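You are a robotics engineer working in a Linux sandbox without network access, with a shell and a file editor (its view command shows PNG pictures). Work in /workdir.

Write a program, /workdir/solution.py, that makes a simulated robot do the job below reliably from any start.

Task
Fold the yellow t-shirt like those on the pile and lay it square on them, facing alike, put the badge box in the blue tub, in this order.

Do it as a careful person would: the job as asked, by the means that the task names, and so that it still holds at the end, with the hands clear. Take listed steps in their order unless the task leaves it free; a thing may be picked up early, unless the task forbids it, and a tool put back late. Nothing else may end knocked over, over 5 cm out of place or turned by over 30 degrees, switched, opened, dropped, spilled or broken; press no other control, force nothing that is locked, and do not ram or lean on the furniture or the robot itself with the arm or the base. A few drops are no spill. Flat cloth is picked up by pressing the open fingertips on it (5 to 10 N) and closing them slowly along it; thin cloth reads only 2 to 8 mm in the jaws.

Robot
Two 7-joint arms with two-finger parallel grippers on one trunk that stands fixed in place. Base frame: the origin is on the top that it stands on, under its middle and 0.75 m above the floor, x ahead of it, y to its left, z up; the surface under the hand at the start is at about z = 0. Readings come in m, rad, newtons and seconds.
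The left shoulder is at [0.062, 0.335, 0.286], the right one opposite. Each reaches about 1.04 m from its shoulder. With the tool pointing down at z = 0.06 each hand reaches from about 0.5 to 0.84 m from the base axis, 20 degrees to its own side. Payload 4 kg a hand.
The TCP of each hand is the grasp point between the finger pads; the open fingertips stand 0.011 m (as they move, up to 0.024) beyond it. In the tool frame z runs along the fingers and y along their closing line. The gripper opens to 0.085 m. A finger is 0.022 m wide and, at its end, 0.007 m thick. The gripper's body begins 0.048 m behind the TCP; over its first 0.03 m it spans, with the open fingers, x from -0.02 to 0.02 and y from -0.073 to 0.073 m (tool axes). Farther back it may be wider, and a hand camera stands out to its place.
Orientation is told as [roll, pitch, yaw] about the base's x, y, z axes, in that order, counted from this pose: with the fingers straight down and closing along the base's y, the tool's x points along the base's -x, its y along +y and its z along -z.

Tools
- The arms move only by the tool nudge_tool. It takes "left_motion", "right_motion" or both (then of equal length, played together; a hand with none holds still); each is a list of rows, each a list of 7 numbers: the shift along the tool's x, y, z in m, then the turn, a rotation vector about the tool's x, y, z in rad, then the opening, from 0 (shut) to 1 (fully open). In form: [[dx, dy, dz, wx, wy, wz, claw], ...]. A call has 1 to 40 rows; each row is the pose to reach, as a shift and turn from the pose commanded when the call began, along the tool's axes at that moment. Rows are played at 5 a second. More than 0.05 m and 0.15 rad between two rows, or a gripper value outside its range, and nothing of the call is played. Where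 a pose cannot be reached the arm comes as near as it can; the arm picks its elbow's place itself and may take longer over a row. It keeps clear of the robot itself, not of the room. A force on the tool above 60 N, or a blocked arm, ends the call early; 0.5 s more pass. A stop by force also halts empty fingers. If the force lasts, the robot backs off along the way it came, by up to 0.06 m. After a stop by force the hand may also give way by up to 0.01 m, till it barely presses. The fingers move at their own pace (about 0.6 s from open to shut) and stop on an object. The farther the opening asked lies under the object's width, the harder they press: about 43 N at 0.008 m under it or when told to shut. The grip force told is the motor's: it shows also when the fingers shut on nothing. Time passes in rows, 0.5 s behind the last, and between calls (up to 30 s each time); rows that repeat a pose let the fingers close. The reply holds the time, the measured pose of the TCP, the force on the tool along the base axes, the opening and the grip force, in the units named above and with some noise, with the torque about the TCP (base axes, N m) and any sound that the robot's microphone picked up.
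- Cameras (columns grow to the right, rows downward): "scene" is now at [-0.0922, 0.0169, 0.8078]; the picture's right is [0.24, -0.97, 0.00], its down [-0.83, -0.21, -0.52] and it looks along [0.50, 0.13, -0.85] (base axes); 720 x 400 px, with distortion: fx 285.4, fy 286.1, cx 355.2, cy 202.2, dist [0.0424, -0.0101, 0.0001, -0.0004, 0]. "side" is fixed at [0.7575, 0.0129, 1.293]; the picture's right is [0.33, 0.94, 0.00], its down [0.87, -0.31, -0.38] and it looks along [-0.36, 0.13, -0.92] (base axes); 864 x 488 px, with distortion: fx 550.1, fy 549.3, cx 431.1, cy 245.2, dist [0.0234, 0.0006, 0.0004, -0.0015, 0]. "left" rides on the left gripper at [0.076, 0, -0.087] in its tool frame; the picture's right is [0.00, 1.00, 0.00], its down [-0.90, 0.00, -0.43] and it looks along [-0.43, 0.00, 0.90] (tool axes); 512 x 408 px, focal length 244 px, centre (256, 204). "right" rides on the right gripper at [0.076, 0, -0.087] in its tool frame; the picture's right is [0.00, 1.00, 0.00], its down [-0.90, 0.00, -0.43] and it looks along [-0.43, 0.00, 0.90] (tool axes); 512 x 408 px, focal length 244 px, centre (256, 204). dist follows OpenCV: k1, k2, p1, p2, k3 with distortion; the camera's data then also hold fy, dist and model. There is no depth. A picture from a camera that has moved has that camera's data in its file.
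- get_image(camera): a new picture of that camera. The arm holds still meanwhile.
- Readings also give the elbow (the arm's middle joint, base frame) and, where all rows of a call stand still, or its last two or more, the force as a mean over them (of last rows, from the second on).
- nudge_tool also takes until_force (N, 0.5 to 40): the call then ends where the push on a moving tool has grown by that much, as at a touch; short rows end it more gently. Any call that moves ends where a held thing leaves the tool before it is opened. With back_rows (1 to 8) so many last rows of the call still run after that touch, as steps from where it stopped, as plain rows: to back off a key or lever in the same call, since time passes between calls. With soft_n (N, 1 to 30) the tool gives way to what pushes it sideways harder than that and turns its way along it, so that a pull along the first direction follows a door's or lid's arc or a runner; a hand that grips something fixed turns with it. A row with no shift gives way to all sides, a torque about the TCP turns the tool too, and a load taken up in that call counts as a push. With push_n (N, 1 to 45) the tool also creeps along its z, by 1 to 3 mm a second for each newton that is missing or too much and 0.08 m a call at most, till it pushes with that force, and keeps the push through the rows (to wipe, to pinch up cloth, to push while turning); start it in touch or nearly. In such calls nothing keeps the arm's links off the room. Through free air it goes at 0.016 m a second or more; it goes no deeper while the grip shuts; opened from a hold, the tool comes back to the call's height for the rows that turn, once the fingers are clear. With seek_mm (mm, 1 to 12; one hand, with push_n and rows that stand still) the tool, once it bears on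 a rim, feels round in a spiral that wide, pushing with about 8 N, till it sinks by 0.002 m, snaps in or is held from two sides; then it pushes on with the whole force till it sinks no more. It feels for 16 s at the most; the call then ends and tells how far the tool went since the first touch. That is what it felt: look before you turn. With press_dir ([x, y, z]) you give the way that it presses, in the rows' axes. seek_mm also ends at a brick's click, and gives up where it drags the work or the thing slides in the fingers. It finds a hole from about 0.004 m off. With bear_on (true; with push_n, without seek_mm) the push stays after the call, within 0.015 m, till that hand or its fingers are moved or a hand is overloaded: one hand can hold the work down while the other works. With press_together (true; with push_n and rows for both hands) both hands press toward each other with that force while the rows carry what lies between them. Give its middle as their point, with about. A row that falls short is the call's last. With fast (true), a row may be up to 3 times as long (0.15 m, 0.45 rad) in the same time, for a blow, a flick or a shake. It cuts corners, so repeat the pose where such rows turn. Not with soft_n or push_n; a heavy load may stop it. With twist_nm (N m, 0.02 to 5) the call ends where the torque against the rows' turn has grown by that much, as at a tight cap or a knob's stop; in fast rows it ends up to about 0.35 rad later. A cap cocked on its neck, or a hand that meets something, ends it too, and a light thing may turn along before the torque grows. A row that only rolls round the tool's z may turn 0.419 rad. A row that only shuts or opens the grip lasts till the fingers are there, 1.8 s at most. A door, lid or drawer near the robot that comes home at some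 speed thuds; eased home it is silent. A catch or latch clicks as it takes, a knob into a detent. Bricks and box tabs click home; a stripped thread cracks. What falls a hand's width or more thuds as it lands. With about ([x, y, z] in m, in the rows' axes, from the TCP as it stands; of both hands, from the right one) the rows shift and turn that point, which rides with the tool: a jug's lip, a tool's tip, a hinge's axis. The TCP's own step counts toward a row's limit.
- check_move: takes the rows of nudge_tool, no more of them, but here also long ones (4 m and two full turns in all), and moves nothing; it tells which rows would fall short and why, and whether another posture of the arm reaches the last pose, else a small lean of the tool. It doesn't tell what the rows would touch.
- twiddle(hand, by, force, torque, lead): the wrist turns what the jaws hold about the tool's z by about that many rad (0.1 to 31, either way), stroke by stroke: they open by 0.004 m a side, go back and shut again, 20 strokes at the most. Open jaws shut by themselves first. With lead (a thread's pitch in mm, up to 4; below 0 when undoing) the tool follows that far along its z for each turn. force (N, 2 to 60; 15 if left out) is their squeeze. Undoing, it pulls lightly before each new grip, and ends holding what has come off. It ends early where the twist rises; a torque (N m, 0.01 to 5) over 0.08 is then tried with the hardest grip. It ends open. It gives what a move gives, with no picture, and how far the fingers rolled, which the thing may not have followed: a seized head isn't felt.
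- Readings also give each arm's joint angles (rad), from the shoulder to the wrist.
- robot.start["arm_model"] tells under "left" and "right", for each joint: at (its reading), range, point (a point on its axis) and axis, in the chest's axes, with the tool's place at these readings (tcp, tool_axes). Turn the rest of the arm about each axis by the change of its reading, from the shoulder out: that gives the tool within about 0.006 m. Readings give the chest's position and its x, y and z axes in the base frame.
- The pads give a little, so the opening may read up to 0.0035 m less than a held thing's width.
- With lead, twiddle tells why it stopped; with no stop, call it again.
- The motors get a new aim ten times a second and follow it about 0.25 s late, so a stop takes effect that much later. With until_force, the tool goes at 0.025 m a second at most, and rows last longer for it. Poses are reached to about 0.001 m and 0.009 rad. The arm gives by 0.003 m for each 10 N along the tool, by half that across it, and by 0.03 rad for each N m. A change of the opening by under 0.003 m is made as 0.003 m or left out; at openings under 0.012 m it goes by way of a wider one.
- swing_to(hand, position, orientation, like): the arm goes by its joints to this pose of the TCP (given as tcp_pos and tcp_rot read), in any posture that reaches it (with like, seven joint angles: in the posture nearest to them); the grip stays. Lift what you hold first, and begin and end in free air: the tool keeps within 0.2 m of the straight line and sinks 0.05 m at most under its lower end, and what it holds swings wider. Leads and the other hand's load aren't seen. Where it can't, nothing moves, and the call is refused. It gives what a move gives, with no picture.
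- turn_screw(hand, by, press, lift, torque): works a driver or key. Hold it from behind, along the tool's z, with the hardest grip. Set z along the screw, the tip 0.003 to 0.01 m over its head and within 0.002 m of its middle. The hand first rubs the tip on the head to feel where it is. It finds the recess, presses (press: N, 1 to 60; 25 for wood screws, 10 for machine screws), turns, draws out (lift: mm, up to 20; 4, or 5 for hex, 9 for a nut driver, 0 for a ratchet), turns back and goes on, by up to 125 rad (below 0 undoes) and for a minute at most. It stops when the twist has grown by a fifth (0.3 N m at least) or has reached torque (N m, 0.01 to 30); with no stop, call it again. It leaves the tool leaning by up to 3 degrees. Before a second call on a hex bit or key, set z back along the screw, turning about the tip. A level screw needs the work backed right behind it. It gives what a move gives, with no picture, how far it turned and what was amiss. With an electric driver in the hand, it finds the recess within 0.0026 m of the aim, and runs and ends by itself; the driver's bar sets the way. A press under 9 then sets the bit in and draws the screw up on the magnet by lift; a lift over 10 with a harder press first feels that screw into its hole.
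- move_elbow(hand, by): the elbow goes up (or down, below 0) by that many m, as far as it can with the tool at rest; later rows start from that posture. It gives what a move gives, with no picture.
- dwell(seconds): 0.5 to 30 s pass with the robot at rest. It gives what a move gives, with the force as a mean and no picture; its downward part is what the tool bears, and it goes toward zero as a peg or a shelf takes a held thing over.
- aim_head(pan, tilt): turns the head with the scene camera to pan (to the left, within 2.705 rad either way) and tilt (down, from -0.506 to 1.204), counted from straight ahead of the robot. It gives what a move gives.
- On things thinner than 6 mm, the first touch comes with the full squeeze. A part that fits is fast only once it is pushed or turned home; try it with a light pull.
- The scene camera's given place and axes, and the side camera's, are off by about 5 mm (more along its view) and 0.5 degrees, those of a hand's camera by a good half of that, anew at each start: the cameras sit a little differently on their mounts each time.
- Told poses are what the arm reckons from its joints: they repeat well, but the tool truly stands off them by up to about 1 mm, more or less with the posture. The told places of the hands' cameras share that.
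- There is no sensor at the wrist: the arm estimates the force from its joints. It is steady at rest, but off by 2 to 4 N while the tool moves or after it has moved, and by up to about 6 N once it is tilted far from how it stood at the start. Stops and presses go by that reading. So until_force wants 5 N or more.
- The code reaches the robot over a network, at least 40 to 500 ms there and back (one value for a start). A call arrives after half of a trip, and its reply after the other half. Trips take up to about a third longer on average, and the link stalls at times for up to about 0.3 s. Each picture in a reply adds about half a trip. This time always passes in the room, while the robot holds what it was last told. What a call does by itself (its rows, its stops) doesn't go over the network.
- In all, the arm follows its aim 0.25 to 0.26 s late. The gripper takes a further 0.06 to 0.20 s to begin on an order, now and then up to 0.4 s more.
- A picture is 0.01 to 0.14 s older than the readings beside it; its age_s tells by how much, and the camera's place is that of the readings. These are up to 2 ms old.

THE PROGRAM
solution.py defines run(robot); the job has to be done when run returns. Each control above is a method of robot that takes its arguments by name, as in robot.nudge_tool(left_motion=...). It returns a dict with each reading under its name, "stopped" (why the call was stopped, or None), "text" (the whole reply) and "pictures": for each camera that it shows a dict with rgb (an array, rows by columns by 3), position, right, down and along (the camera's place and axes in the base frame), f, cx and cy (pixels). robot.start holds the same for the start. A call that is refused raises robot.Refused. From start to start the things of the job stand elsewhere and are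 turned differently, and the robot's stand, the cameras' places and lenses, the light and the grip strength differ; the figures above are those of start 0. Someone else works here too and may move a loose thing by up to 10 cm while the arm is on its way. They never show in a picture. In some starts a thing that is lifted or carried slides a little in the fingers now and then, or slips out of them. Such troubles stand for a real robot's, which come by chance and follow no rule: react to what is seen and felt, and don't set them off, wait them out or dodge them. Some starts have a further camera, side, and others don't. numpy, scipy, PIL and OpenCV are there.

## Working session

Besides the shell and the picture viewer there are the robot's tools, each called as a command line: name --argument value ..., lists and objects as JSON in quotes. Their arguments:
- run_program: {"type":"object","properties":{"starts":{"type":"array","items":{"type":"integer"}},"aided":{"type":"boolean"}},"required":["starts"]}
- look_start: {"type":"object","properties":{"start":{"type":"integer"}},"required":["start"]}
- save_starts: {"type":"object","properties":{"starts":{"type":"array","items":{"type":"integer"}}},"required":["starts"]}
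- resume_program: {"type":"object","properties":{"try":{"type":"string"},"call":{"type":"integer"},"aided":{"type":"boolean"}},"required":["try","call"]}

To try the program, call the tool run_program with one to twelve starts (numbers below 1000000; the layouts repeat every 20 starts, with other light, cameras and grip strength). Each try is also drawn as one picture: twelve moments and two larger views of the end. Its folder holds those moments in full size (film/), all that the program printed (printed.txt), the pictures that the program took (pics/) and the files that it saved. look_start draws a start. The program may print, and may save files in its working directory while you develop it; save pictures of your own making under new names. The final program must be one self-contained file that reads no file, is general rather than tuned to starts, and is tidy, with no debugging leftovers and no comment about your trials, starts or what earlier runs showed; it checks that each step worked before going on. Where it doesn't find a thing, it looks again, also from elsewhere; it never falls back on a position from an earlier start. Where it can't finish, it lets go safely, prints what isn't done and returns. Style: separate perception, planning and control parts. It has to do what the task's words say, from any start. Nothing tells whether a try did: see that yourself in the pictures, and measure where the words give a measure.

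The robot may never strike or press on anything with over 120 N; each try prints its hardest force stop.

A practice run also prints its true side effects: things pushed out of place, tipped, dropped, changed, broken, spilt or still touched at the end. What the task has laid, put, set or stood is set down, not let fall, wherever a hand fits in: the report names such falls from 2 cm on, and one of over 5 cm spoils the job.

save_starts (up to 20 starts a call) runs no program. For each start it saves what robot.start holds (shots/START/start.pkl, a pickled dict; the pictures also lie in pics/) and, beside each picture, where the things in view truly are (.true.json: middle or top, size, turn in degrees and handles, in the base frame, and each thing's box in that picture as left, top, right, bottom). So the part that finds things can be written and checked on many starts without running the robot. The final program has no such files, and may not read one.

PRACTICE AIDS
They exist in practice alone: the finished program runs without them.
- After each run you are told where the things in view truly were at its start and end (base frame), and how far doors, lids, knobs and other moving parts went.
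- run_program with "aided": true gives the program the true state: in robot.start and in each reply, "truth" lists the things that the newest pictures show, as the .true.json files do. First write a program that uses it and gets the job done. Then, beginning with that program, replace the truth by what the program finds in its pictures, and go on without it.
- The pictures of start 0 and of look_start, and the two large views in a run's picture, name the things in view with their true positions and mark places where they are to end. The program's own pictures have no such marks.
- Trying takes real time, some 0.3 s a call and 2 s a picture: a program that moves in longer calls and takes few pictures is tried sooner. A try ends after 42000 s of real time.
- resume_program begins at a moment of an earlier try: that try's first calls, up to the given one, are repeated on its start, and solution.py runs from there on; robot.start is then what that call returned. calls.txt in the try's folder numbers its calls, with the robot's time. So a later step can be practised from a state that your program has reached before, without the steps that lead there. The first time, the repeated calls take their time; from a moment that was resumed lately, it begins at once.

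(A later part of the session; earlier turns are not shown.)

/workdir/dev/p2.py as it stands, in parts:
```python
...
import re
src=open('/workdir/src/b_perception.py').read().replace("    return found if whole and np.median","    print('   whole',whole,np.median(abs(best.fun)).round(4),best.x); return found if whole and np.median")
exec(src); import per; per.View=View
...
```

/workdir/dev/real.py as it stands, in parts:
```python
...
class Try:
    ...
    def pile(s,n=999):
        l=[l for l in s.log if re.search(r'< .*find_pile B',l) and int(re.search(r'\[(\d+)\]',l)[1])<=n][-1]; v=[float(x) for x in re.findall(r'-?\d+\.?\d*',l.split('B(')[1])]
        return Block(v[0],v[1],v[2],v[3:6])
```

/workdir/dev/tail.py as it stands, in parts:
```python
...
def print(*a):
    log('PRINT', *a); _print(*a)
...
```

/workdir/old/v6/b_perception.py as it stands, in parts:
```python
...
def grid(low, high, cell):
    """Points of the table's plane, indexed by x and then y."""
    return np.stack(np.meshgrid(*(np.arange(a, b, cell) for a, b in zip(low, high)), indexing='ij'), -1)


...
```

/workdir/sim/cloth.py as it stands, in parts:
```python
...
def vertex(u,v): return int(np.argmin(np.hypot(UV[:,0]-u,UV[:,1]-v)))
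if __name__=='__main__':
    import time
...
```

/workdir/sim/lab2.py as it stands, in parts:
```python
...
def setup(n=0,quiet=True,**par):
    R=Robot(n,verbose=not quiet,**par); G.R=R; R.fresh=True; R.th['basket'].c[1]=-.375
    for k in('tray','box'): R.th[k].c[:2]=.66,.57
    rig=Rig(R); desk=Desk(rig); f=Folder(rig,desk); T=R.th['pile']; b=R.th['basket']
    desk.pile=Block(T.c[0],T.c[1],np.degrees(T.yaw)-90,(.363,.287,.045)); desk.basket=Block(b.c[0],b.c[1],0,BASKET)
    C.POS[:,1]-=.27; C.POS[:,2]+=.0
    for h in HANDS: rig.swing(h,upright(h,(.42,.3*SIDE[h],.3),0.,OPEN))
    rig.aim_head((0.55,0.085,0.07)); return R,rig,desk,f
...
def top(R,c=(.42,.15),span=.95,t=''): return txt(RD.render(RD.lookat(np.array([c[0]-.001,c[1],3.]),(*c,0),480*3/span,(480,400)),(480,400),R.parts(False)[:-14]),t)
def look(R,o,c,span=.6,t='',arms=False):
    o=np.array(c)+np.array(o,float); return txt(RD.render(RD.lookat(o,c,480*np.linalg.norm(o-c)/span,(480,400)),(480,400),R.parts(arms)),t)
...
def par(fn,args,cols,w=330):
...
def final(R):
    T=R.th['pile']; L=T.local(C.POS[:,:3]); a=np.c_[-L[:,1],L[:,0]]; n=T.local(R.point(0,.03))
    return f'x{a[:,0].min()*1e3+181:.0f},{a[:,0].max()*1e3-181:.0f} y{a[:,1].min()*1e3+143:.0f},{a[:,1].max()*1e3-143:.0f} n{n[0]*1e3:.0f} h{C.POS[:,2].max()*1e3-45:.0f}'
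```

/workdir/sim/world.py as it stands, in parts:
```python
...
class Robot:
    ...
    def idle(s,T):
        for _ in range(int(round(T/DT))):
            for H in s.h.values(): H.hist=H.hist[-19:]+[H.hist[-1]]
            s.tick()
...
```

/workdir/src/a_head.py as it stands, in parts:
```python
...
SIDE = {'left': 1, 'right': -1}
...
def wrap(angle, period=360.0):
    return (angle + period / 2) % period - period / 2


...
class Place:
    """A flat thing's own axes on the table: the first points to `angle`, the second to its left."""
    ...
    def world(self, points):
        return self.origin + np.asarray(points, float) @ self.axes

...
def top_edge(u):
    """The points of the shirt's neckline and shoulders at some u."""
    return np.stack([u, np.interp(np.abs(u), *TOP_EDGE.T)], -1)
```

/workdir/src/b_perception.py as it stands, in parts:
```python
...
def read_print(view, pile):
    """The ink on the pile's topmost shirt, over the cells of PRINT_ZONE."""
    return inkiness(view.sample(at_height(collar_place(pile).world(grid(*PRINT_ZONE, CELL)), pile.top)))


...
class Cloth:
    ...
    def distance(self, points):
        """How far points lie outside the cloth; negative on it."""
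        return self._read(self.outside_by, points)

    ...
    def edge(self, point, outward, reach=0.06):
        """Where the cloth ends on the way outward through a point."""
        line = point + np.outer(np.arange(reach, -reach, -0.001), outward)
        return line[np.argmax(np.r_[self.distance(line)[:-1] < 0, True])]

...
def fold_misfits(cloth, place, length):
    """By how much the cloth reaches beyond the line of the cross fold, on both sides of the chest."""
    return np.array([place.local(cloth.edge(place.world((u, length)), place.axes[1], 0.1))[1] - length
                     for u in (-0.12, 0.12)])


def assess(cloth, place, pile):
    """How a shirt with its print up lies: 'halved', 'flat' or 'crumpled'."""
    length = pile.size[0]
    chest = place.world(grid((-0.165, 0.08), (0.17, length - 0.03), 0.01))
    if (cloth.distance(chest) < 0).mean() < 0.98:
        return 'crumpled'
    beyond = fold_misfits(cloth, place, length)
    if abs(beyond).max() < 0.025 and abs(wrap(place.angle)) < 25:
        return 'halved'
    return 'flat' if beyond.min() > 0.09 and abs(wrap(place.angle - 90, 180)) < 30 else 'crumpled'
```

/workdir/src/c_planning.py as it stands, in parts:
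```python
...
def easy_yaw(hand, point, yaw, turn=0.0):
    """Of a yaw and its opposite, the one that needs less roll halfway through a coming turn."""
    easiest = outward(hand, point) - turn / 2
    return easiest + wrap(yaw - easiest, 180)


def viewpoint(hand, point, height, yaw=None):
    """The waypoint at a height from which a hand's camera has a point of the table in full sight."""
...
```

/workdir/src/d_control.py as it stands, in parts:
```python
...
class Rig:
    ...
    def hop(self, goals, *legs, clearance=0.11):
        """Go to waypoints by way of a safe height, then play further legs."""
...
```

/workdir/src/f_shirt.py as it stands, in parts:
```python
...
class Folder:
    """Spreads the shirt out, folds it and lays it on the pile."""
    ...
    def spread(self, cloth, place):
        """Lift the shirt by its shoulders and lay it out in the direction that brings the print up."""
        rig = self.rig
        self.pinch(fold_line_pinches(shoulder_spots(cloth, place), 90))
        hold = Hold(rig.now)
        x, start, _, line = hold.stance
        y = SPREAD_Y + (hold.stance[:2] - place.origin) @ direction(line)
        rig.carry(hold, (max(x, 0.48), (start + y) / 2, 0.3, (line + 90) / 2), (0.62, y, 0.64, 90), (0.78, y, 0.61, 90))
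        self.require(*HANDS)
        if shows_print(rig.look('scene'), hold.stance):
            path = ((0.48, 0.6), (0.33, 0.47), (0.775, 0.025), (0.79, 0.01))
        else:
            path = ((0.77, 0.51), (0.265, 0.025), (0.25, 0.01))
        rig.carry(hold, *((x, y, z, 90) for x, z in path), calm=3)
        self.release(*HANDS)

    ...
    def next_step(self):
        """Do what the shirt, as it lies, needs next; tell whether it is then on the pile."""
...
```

View /workdir/sim/v.png

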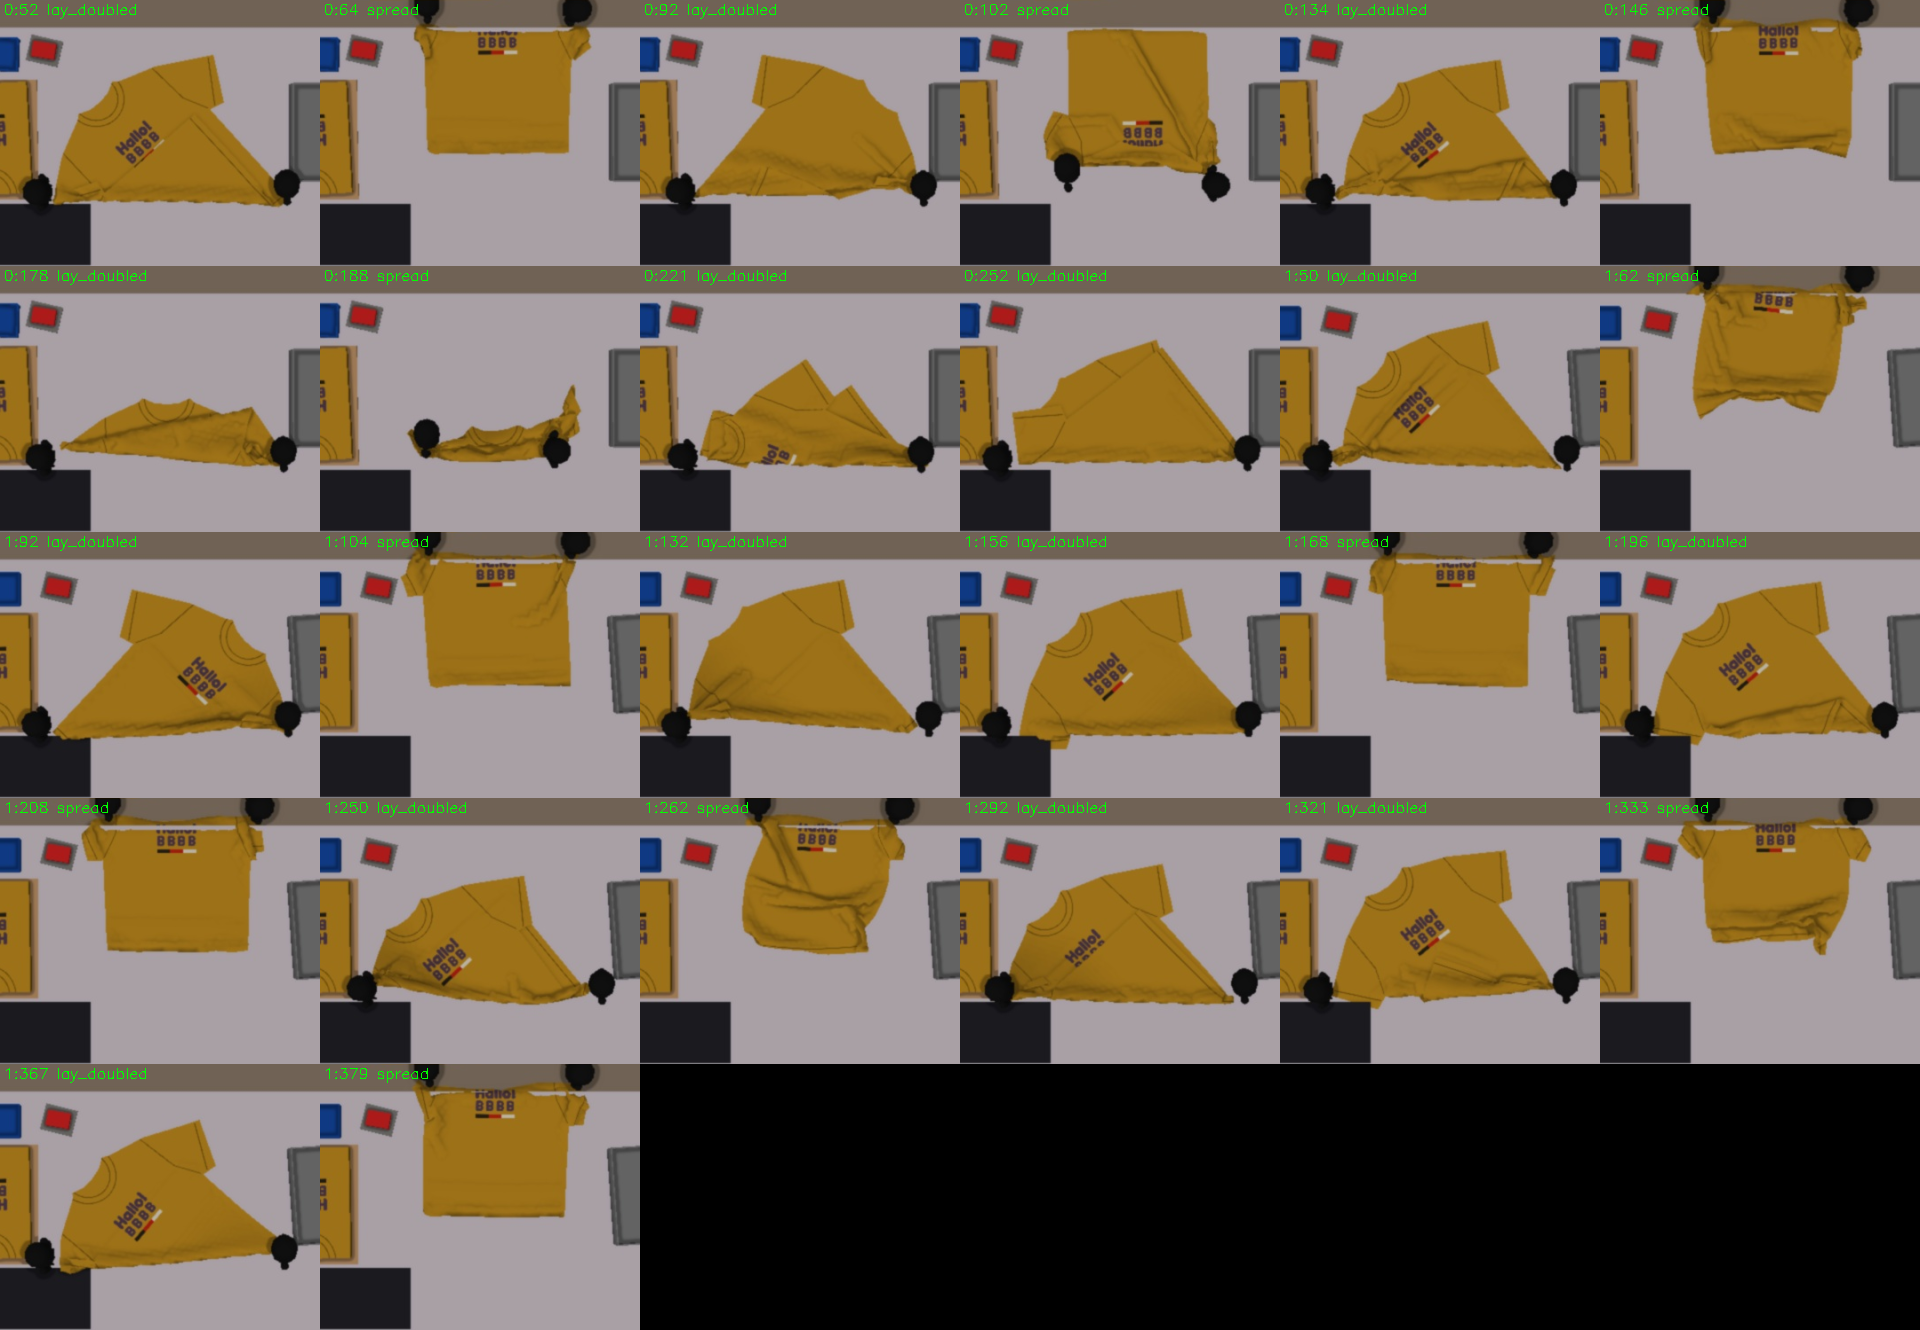

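```bash
cd /workdir; python - <<'EOF'
s=open('src/f_shirt.py').read()
s=s.replace("path = ((0.48, 0.6), (0.33, 0.47), (0.775, 0.025), (0.79, 0.01))","path = ((0.45, 0.59), (0.29, 0.44), (0.735, 0.025), (0.75, 0.01))")
open('src/f_shirt.py','w').write(s)
s=open('src/b_perception.py').read()
a=s.index("    chest = place.world(")
s=s[:a]+'''    beyond = fold_misfits(cloth, place, length)

    def covers(top, half_width):
        return (cloth.distance(place.world(grid((-half_width, top), (half_width, length - 0.03), 0.01))) < 0).mean() > 0.98

    if abs(beyond).max() < 0.025 and abs(wrap(place.angle)) < 25 and covers(0.055, 0.15):
        return 'halved'
    return 'flat' if beyond.min() > 0.09 and abs(wrap(place.angle - 90, 180)) < 30 and covers(0.17, 0.17) else 'crumpled'


'''
open('src/b_perception.py','w').write(s)
EOF
cd sim; cat >> lab2.py <<'EOF'
def doubled(R,o=(.49,-.06),ang=49,up=False,hem_top=True,x0=.215):
    P=Place(*o,ang).world(C.UV*[1 if up else -1,1]); d=x0-P[:,0]; r=.006
    a=np.clip(d/r,0,np.pi); x=np.where(d>0,x0-r*np.sin(a)+np.maximum(d-np.pi*r,0),P[:,0]); z=r*(1-np.cos(a))
    C.POS[:,0]=x; C.POS[:,1]=P[:,1]; C.POS[:,2]=.002+(z if hem_top else 2*r-z); C.DV[:]=0; R.quiet=0; R.idle(1.)
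def learn(R,rig,desk):
    rig.hop({'left':viewpoint('left',desk.pile.origin,.4,90.)}); desk.ink=read_print(rig.look('left'),desk.pile); desk.homes['pile']=desk.pile.origin.copy()
EOF
cat > z1.py <<'EOF'
from lab2 import *
def one(n,umax,along,hem_top,up=False,lb=.017):
    R,rig,desk,f=setup(n,lb=lb,comp=.03); learn(R,rig,desk); doubled(R,ang=46+2*n,hem_top=hem_top,up=up)
    def spots(cloth,place):
        return [cloth.edge(place.world(top_edge(s*u)),-place.axes[1],.02)+(.02 if along else .038)*place.axes[1] for s,u in zip((1,-1),umax)]
    G.shoulder_spots=spots
    old=Folder.pinch; first=[along]
    def pinch(self,sp,h=0.):
        if first[0]: first[0]=False; sp={k:(p,easy_yaw(k,p,y+90-SIDE[k]*23,40)) for k,(p,y) in sp.items()}
        return old(self,sp,h)
    Folder.pinch=pinch; ims=[]
    try:
        for k in range(3):
            done=f.next_step(); ims.append(top(R,t=f'{n} {umax} {along} {hem_top} {f.tried[-1]} '+(final(R) if done else '')))
            if done: break
            if k==1: ims.append(look(R,(-.6,-.5,.5),(.45,0,0),.8))
            Folder.lay_doubled=lambda *a:1/0
    except Exception as e: print(n,repr(e))
    Folder.pinch=old
    print([w for w in R.warnings][:12])
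    return (ims+[np.zeros((400,480,3),np.uint8)]*4)[:4]
if __name__=='__main__':
    par(one,[(0,(.21,.21),0,1),(1,(.21,.15),0,0),(2,(.15,.15),0,1),(3,(.21,.15),1,1),(4,(.21,.2),1,0),(1,(.21,.18),0,1,True)],4,420)
EOF
time python z1.py
```

```text
1 ZeroDivisionError('division by zero')
[]
3 ZeroDivisionError('division by zero')
[]
1 ZeroDivisionError('division by zero')
[]
0 ZeroDivisionError('division by zero')
[]
2 ZeroDivisionError('division by zero')
[]
4 ZeroDivisionError('division by zero')
[]
real	0m58.516s
user	1m31.125s
sys	0m0.335s
```

View /workdir/sim/v.png

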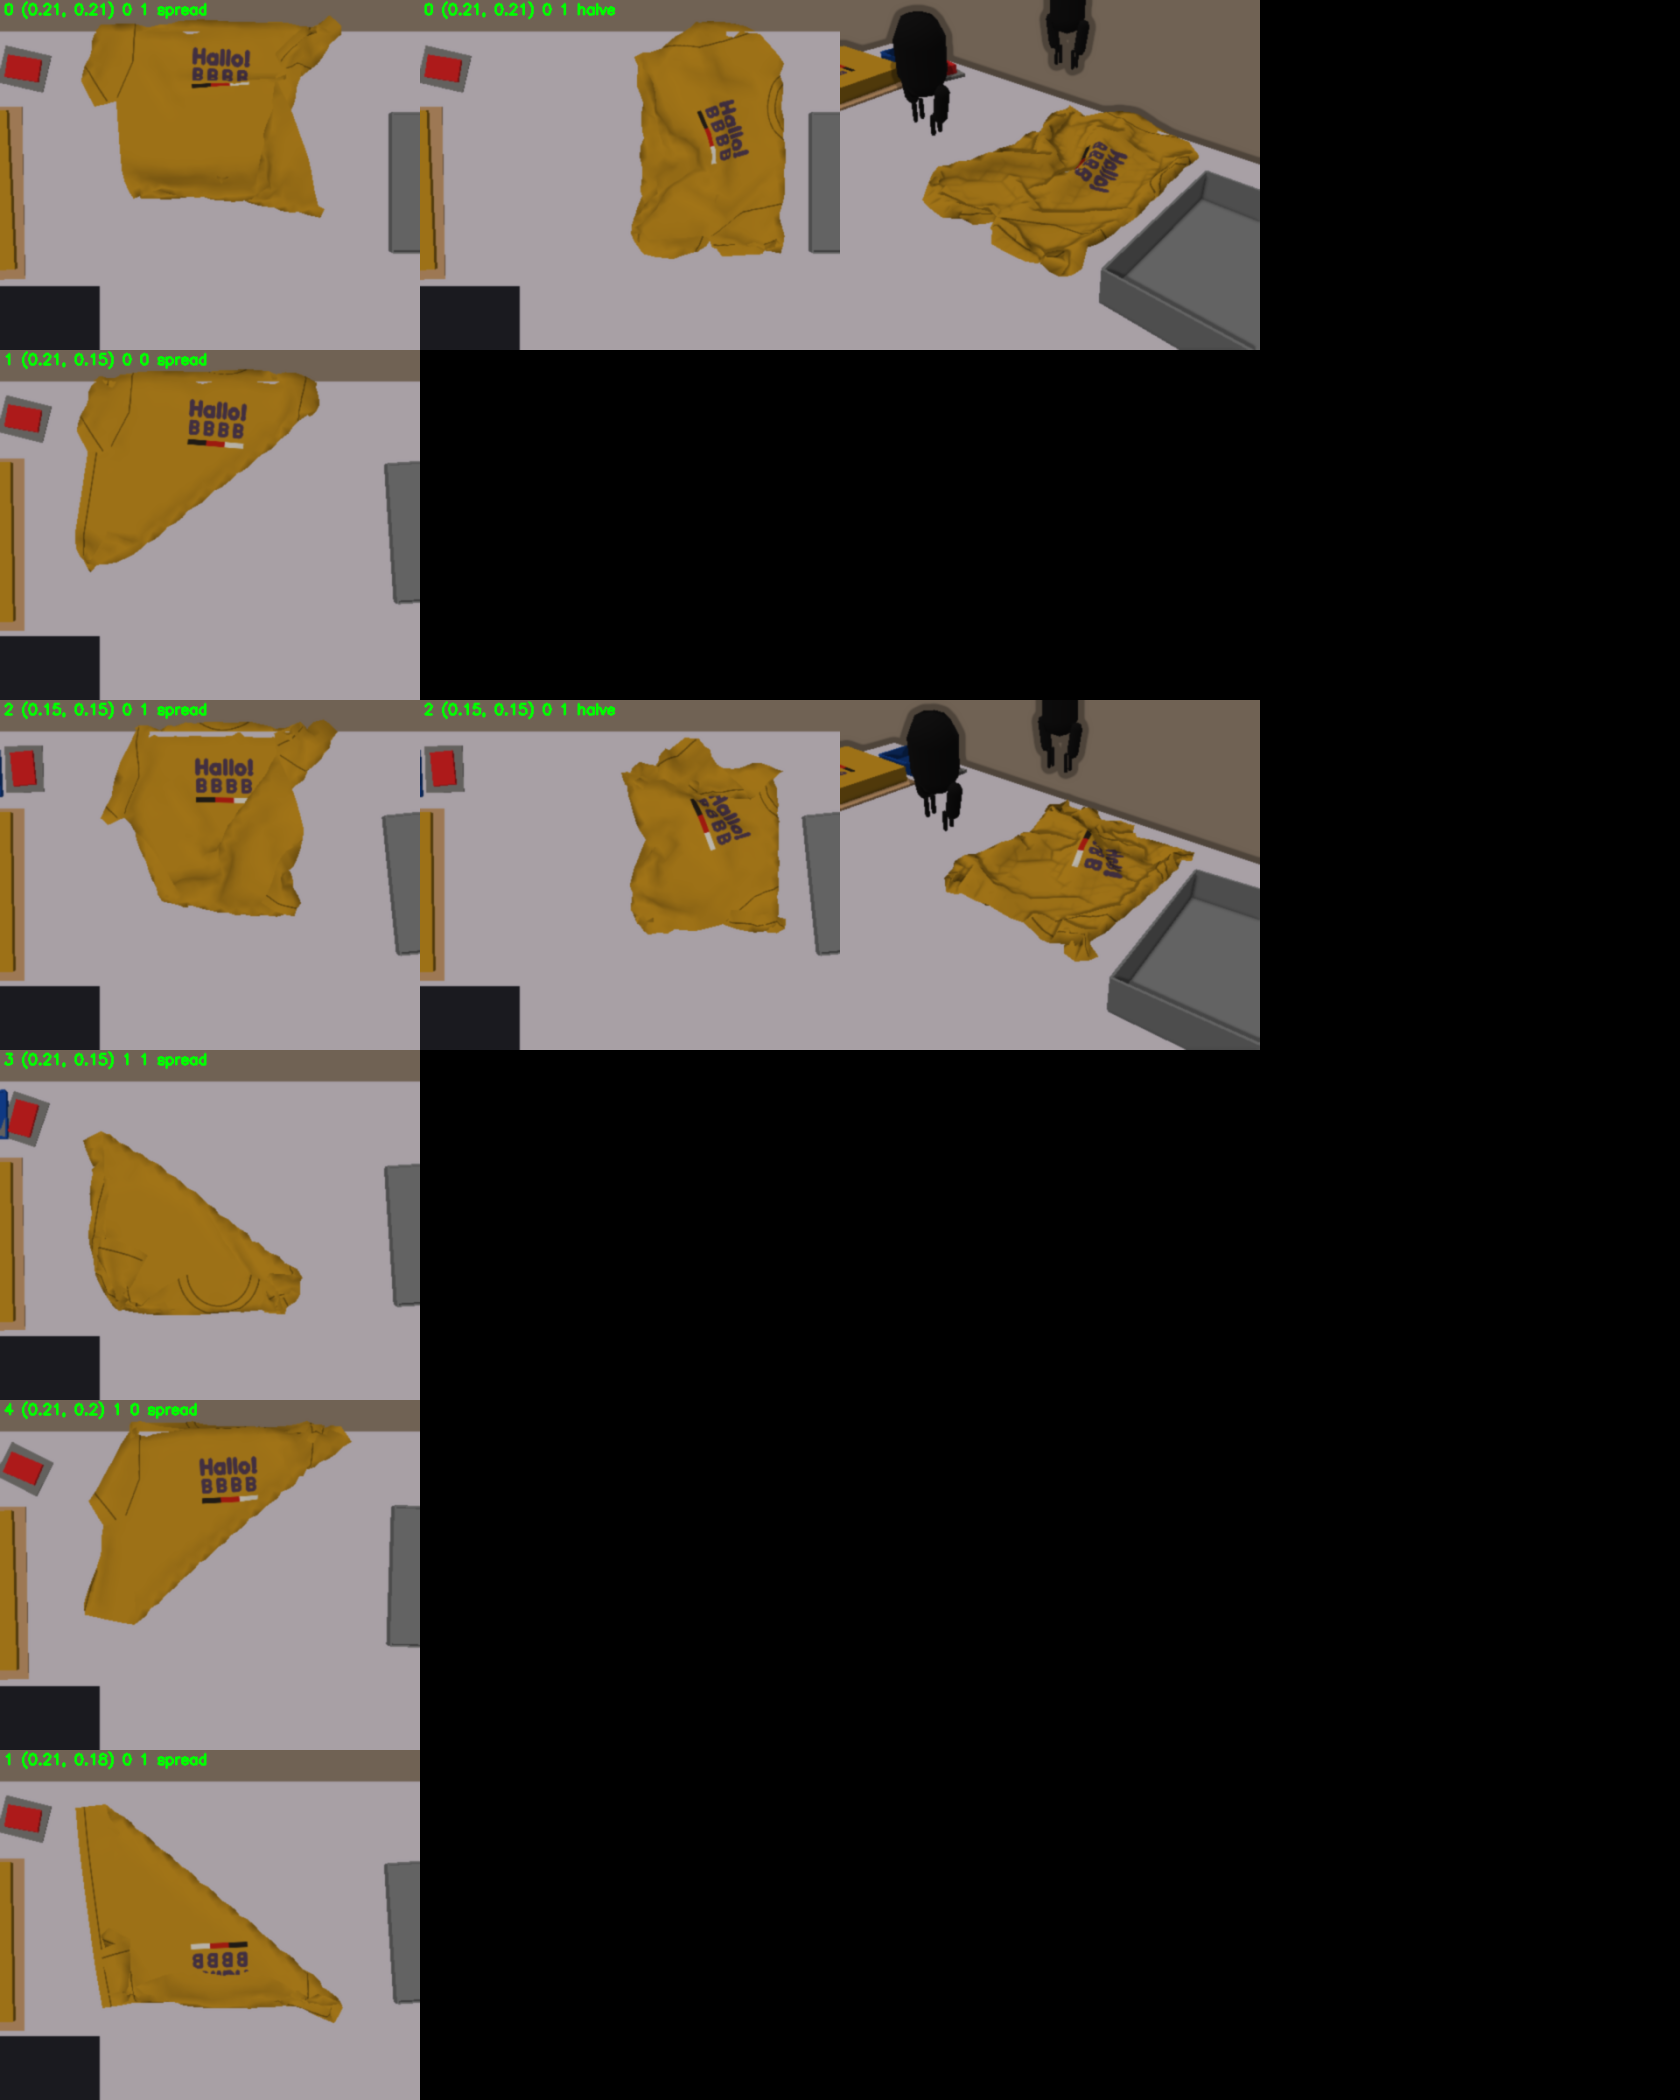

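```bash
cd /workdir; ls; wc -l src/*.py; cat build.sh; cat src/a_head.py
```

```text
__pycache__
build.sh
dev
old
pics
runs
shots
sim
solution.py
src
start0
  126 src/a_head.py
  335 src/b_perception.py
  202 src/c_planning.py
  176 src/d_control.py
  211 src/e_desk.py
  287 src/f_shirt.py
 1337 total
#!/bin/bash
# build.sh            -> final solution.py
# build.sh MIN file   -> dev build with watchdog
cd /workdir
if [ $# -eq 0 ]; then cat src/?_*.py > solution.py
else m=$1; shift; { cat src/?_*.py; echo; echo "DEADLINE = $(( $(date +%s) + m*60 ))"; cat dev/tail.py "$@"; } > solution.py; fi
python3 -m py_compile solution.py && echo built $(date) $(wc -l < solution.py)
"""Fold the yellow t-shirt onto the pile, then put the badge box in the blue tub.

The shirt is lifted and regripped by its lowest point until it hangs from two opposite corners. It
is laid out flat with the print up, and its lower half is folded under. Then it is pinched along one
side fold and let down on the pile in a zigzag, which tucks both sides under. The basket, the pile's
board and the box's tray are slid aside as far as the work needs, and slid back afterwards.

Lengths are in m and angles in degrees, in the base frame, unless said otherwise.
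"""
import cv2
import numpy as np
from scipy import ndimage
from scipy.optimize import least_squares, minimize
from scipy.spatial.transform import Rotation

# ================================================================ what is known beforehand

HANDS = ('left', 'right')
OTHER = {'left': 'right', 'right': 'left'}
SIDE = {'left': 1, 'right': -1}
SHOULDER = {hand: np.array([0.06, 0.33 * SIDE[hand], 0.286]) for hand in HANDS}
HEAD = np.array([-0.16, 0.0, 0.875])
FINGERS_DOWN = np.diag([-1.0, 1.0, -1.0])
OPEN = 0.085
FINGER_WIDTH = 0.022
TIP = 0.024                     # shut fingertips beyond the TCP
CAMERA = np.array([0.076, 0.0, -0.111])     # a hand's camera in the tool's axes, from the fingertips
SIGHT = np.array([-0.2, 0.0, 1.0])          # the middle of what it sees past the fingers
UPPER_ARM, FOREARM, WRIST_TO_TIP = 0.421, 0.314, 0.334
WRIST_REACH = (0.30, 0.705)     # easy distances from shoulder to wrist
WRIST_BEND, WRIST_ROLL = 103.0, 150.0
ROW_TIME = 0.2

TABLE = np.array([[0.0, -0.44], [0.74, 0.92]])      # nearest right and farthest left corner
BASKET = (0.31, 0.24, 0.06)
BOARD = (0.39, 0.32, 0.006)     # under the pile
BOX = (0.075, 0.05, 0.03)
TRAY = (0.105, 0.085, 0.009)
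TUB = (0.15, 0.11, 0.035)
FLOOR_THICKNESS = 0.004         # of the tray and the tub

# Points of the flat shirt are (u, v): u from the middle outward, v from the neck downward.
TOP_EDGE = np.array([(0.0, 0.02), (0.04, 0.016), (0.077, 0.001), (0.092, 0.013), (0.212, 0.063), (0.374, 0.17)])
HALF_SPAN, HALF_WIDTH, SHIRT_LENGTH = 0.374, 0.235, 0.68
PRINT_ZONE = np.array([[-0.1, 0.11], [0.1, 0.3]])


class Trouble(Exception):
    """A step did not work out."""


# ================================================================ geometry

def norm(vector):
    return float(np.linalg.norm(vector))


def unit(vector):
    return np.asarray(vector, float) / (norm(vector) + 1e-12)


def heading(vector):
    return float(np.degrees(np.arctan2(vector[1], vector[0])))


def direction(angle):
    return np.array([np.cos(np.radians(angle)), np.sin(np.radians(angle))])


def wrap(angle, period=360.0):
    return (angle + period / 2) % period - period / 2


def at_height(points, z):
    points = np.asarray(points, float)[..., :2]
    return np.concatenate([points, np.full(points.shape[:-1] + (1,), float(z))], -1)


def grid(low, high, cell):
    """Points of a plane, indexed by their first and then their second coordinate."""
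    return np.stack(np.meshgrid(*(np.arange(a, b, cell) for a, b in zip(low, high)), indexing='ij'), -1)


class Place:
    """A flat thing's own axes on the table: the first points to `angle`, the second to its left."""

    def __init__(self, x, y, angle):
        self.origin = np.array([x, y], float)
        self.angle = float(angle)
        self.axes = np.array([direction(angle), direction(angle + 90)])

    def world(self, points):
        return self.origin + np.asarray(points, float) @ self.axes

    def local(self, points):
        return (np.asarray(points, float)[..., :2] - self.origin) @ self.axes.T


class Block(Place):
    """An upright box-shaped thing."""

    def __init__(self, x, y, angle, size, foot=0.0):
        super().__init__(x, y, angle)
        self.size = np.array(size, float)
        self.foot, self.top = foot, foot + size[2]

    def corners(self, margin=0.0):
        return self.world(np.array([(1, 1), (-1, 1), (-1, -1), (1, -1)]) * (self.size[:2] / 2 + margin))

    def vertices(self):
        return np.vstack([at_height(self.corners(), z) for z in (self.foot, self.top)])

    def covers(self, points, margin=0.0):
        return (abs(self.local(points)) < self.size[:2] / 2 + margin).all(-1)


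def collar_place(pile):
    """The (u, v) axes of the pile's topmost shirt."""
    return Place(*pile.world((-pile.size[0] / 2, 0)), pile.angle - 90)


def top_edge(u):
    """The points of the shirt's neckline and shoulders at some u."""
    return np.stack([u, np.interp(np.abs(u), *TOP_EDGE.T)], -1)
```

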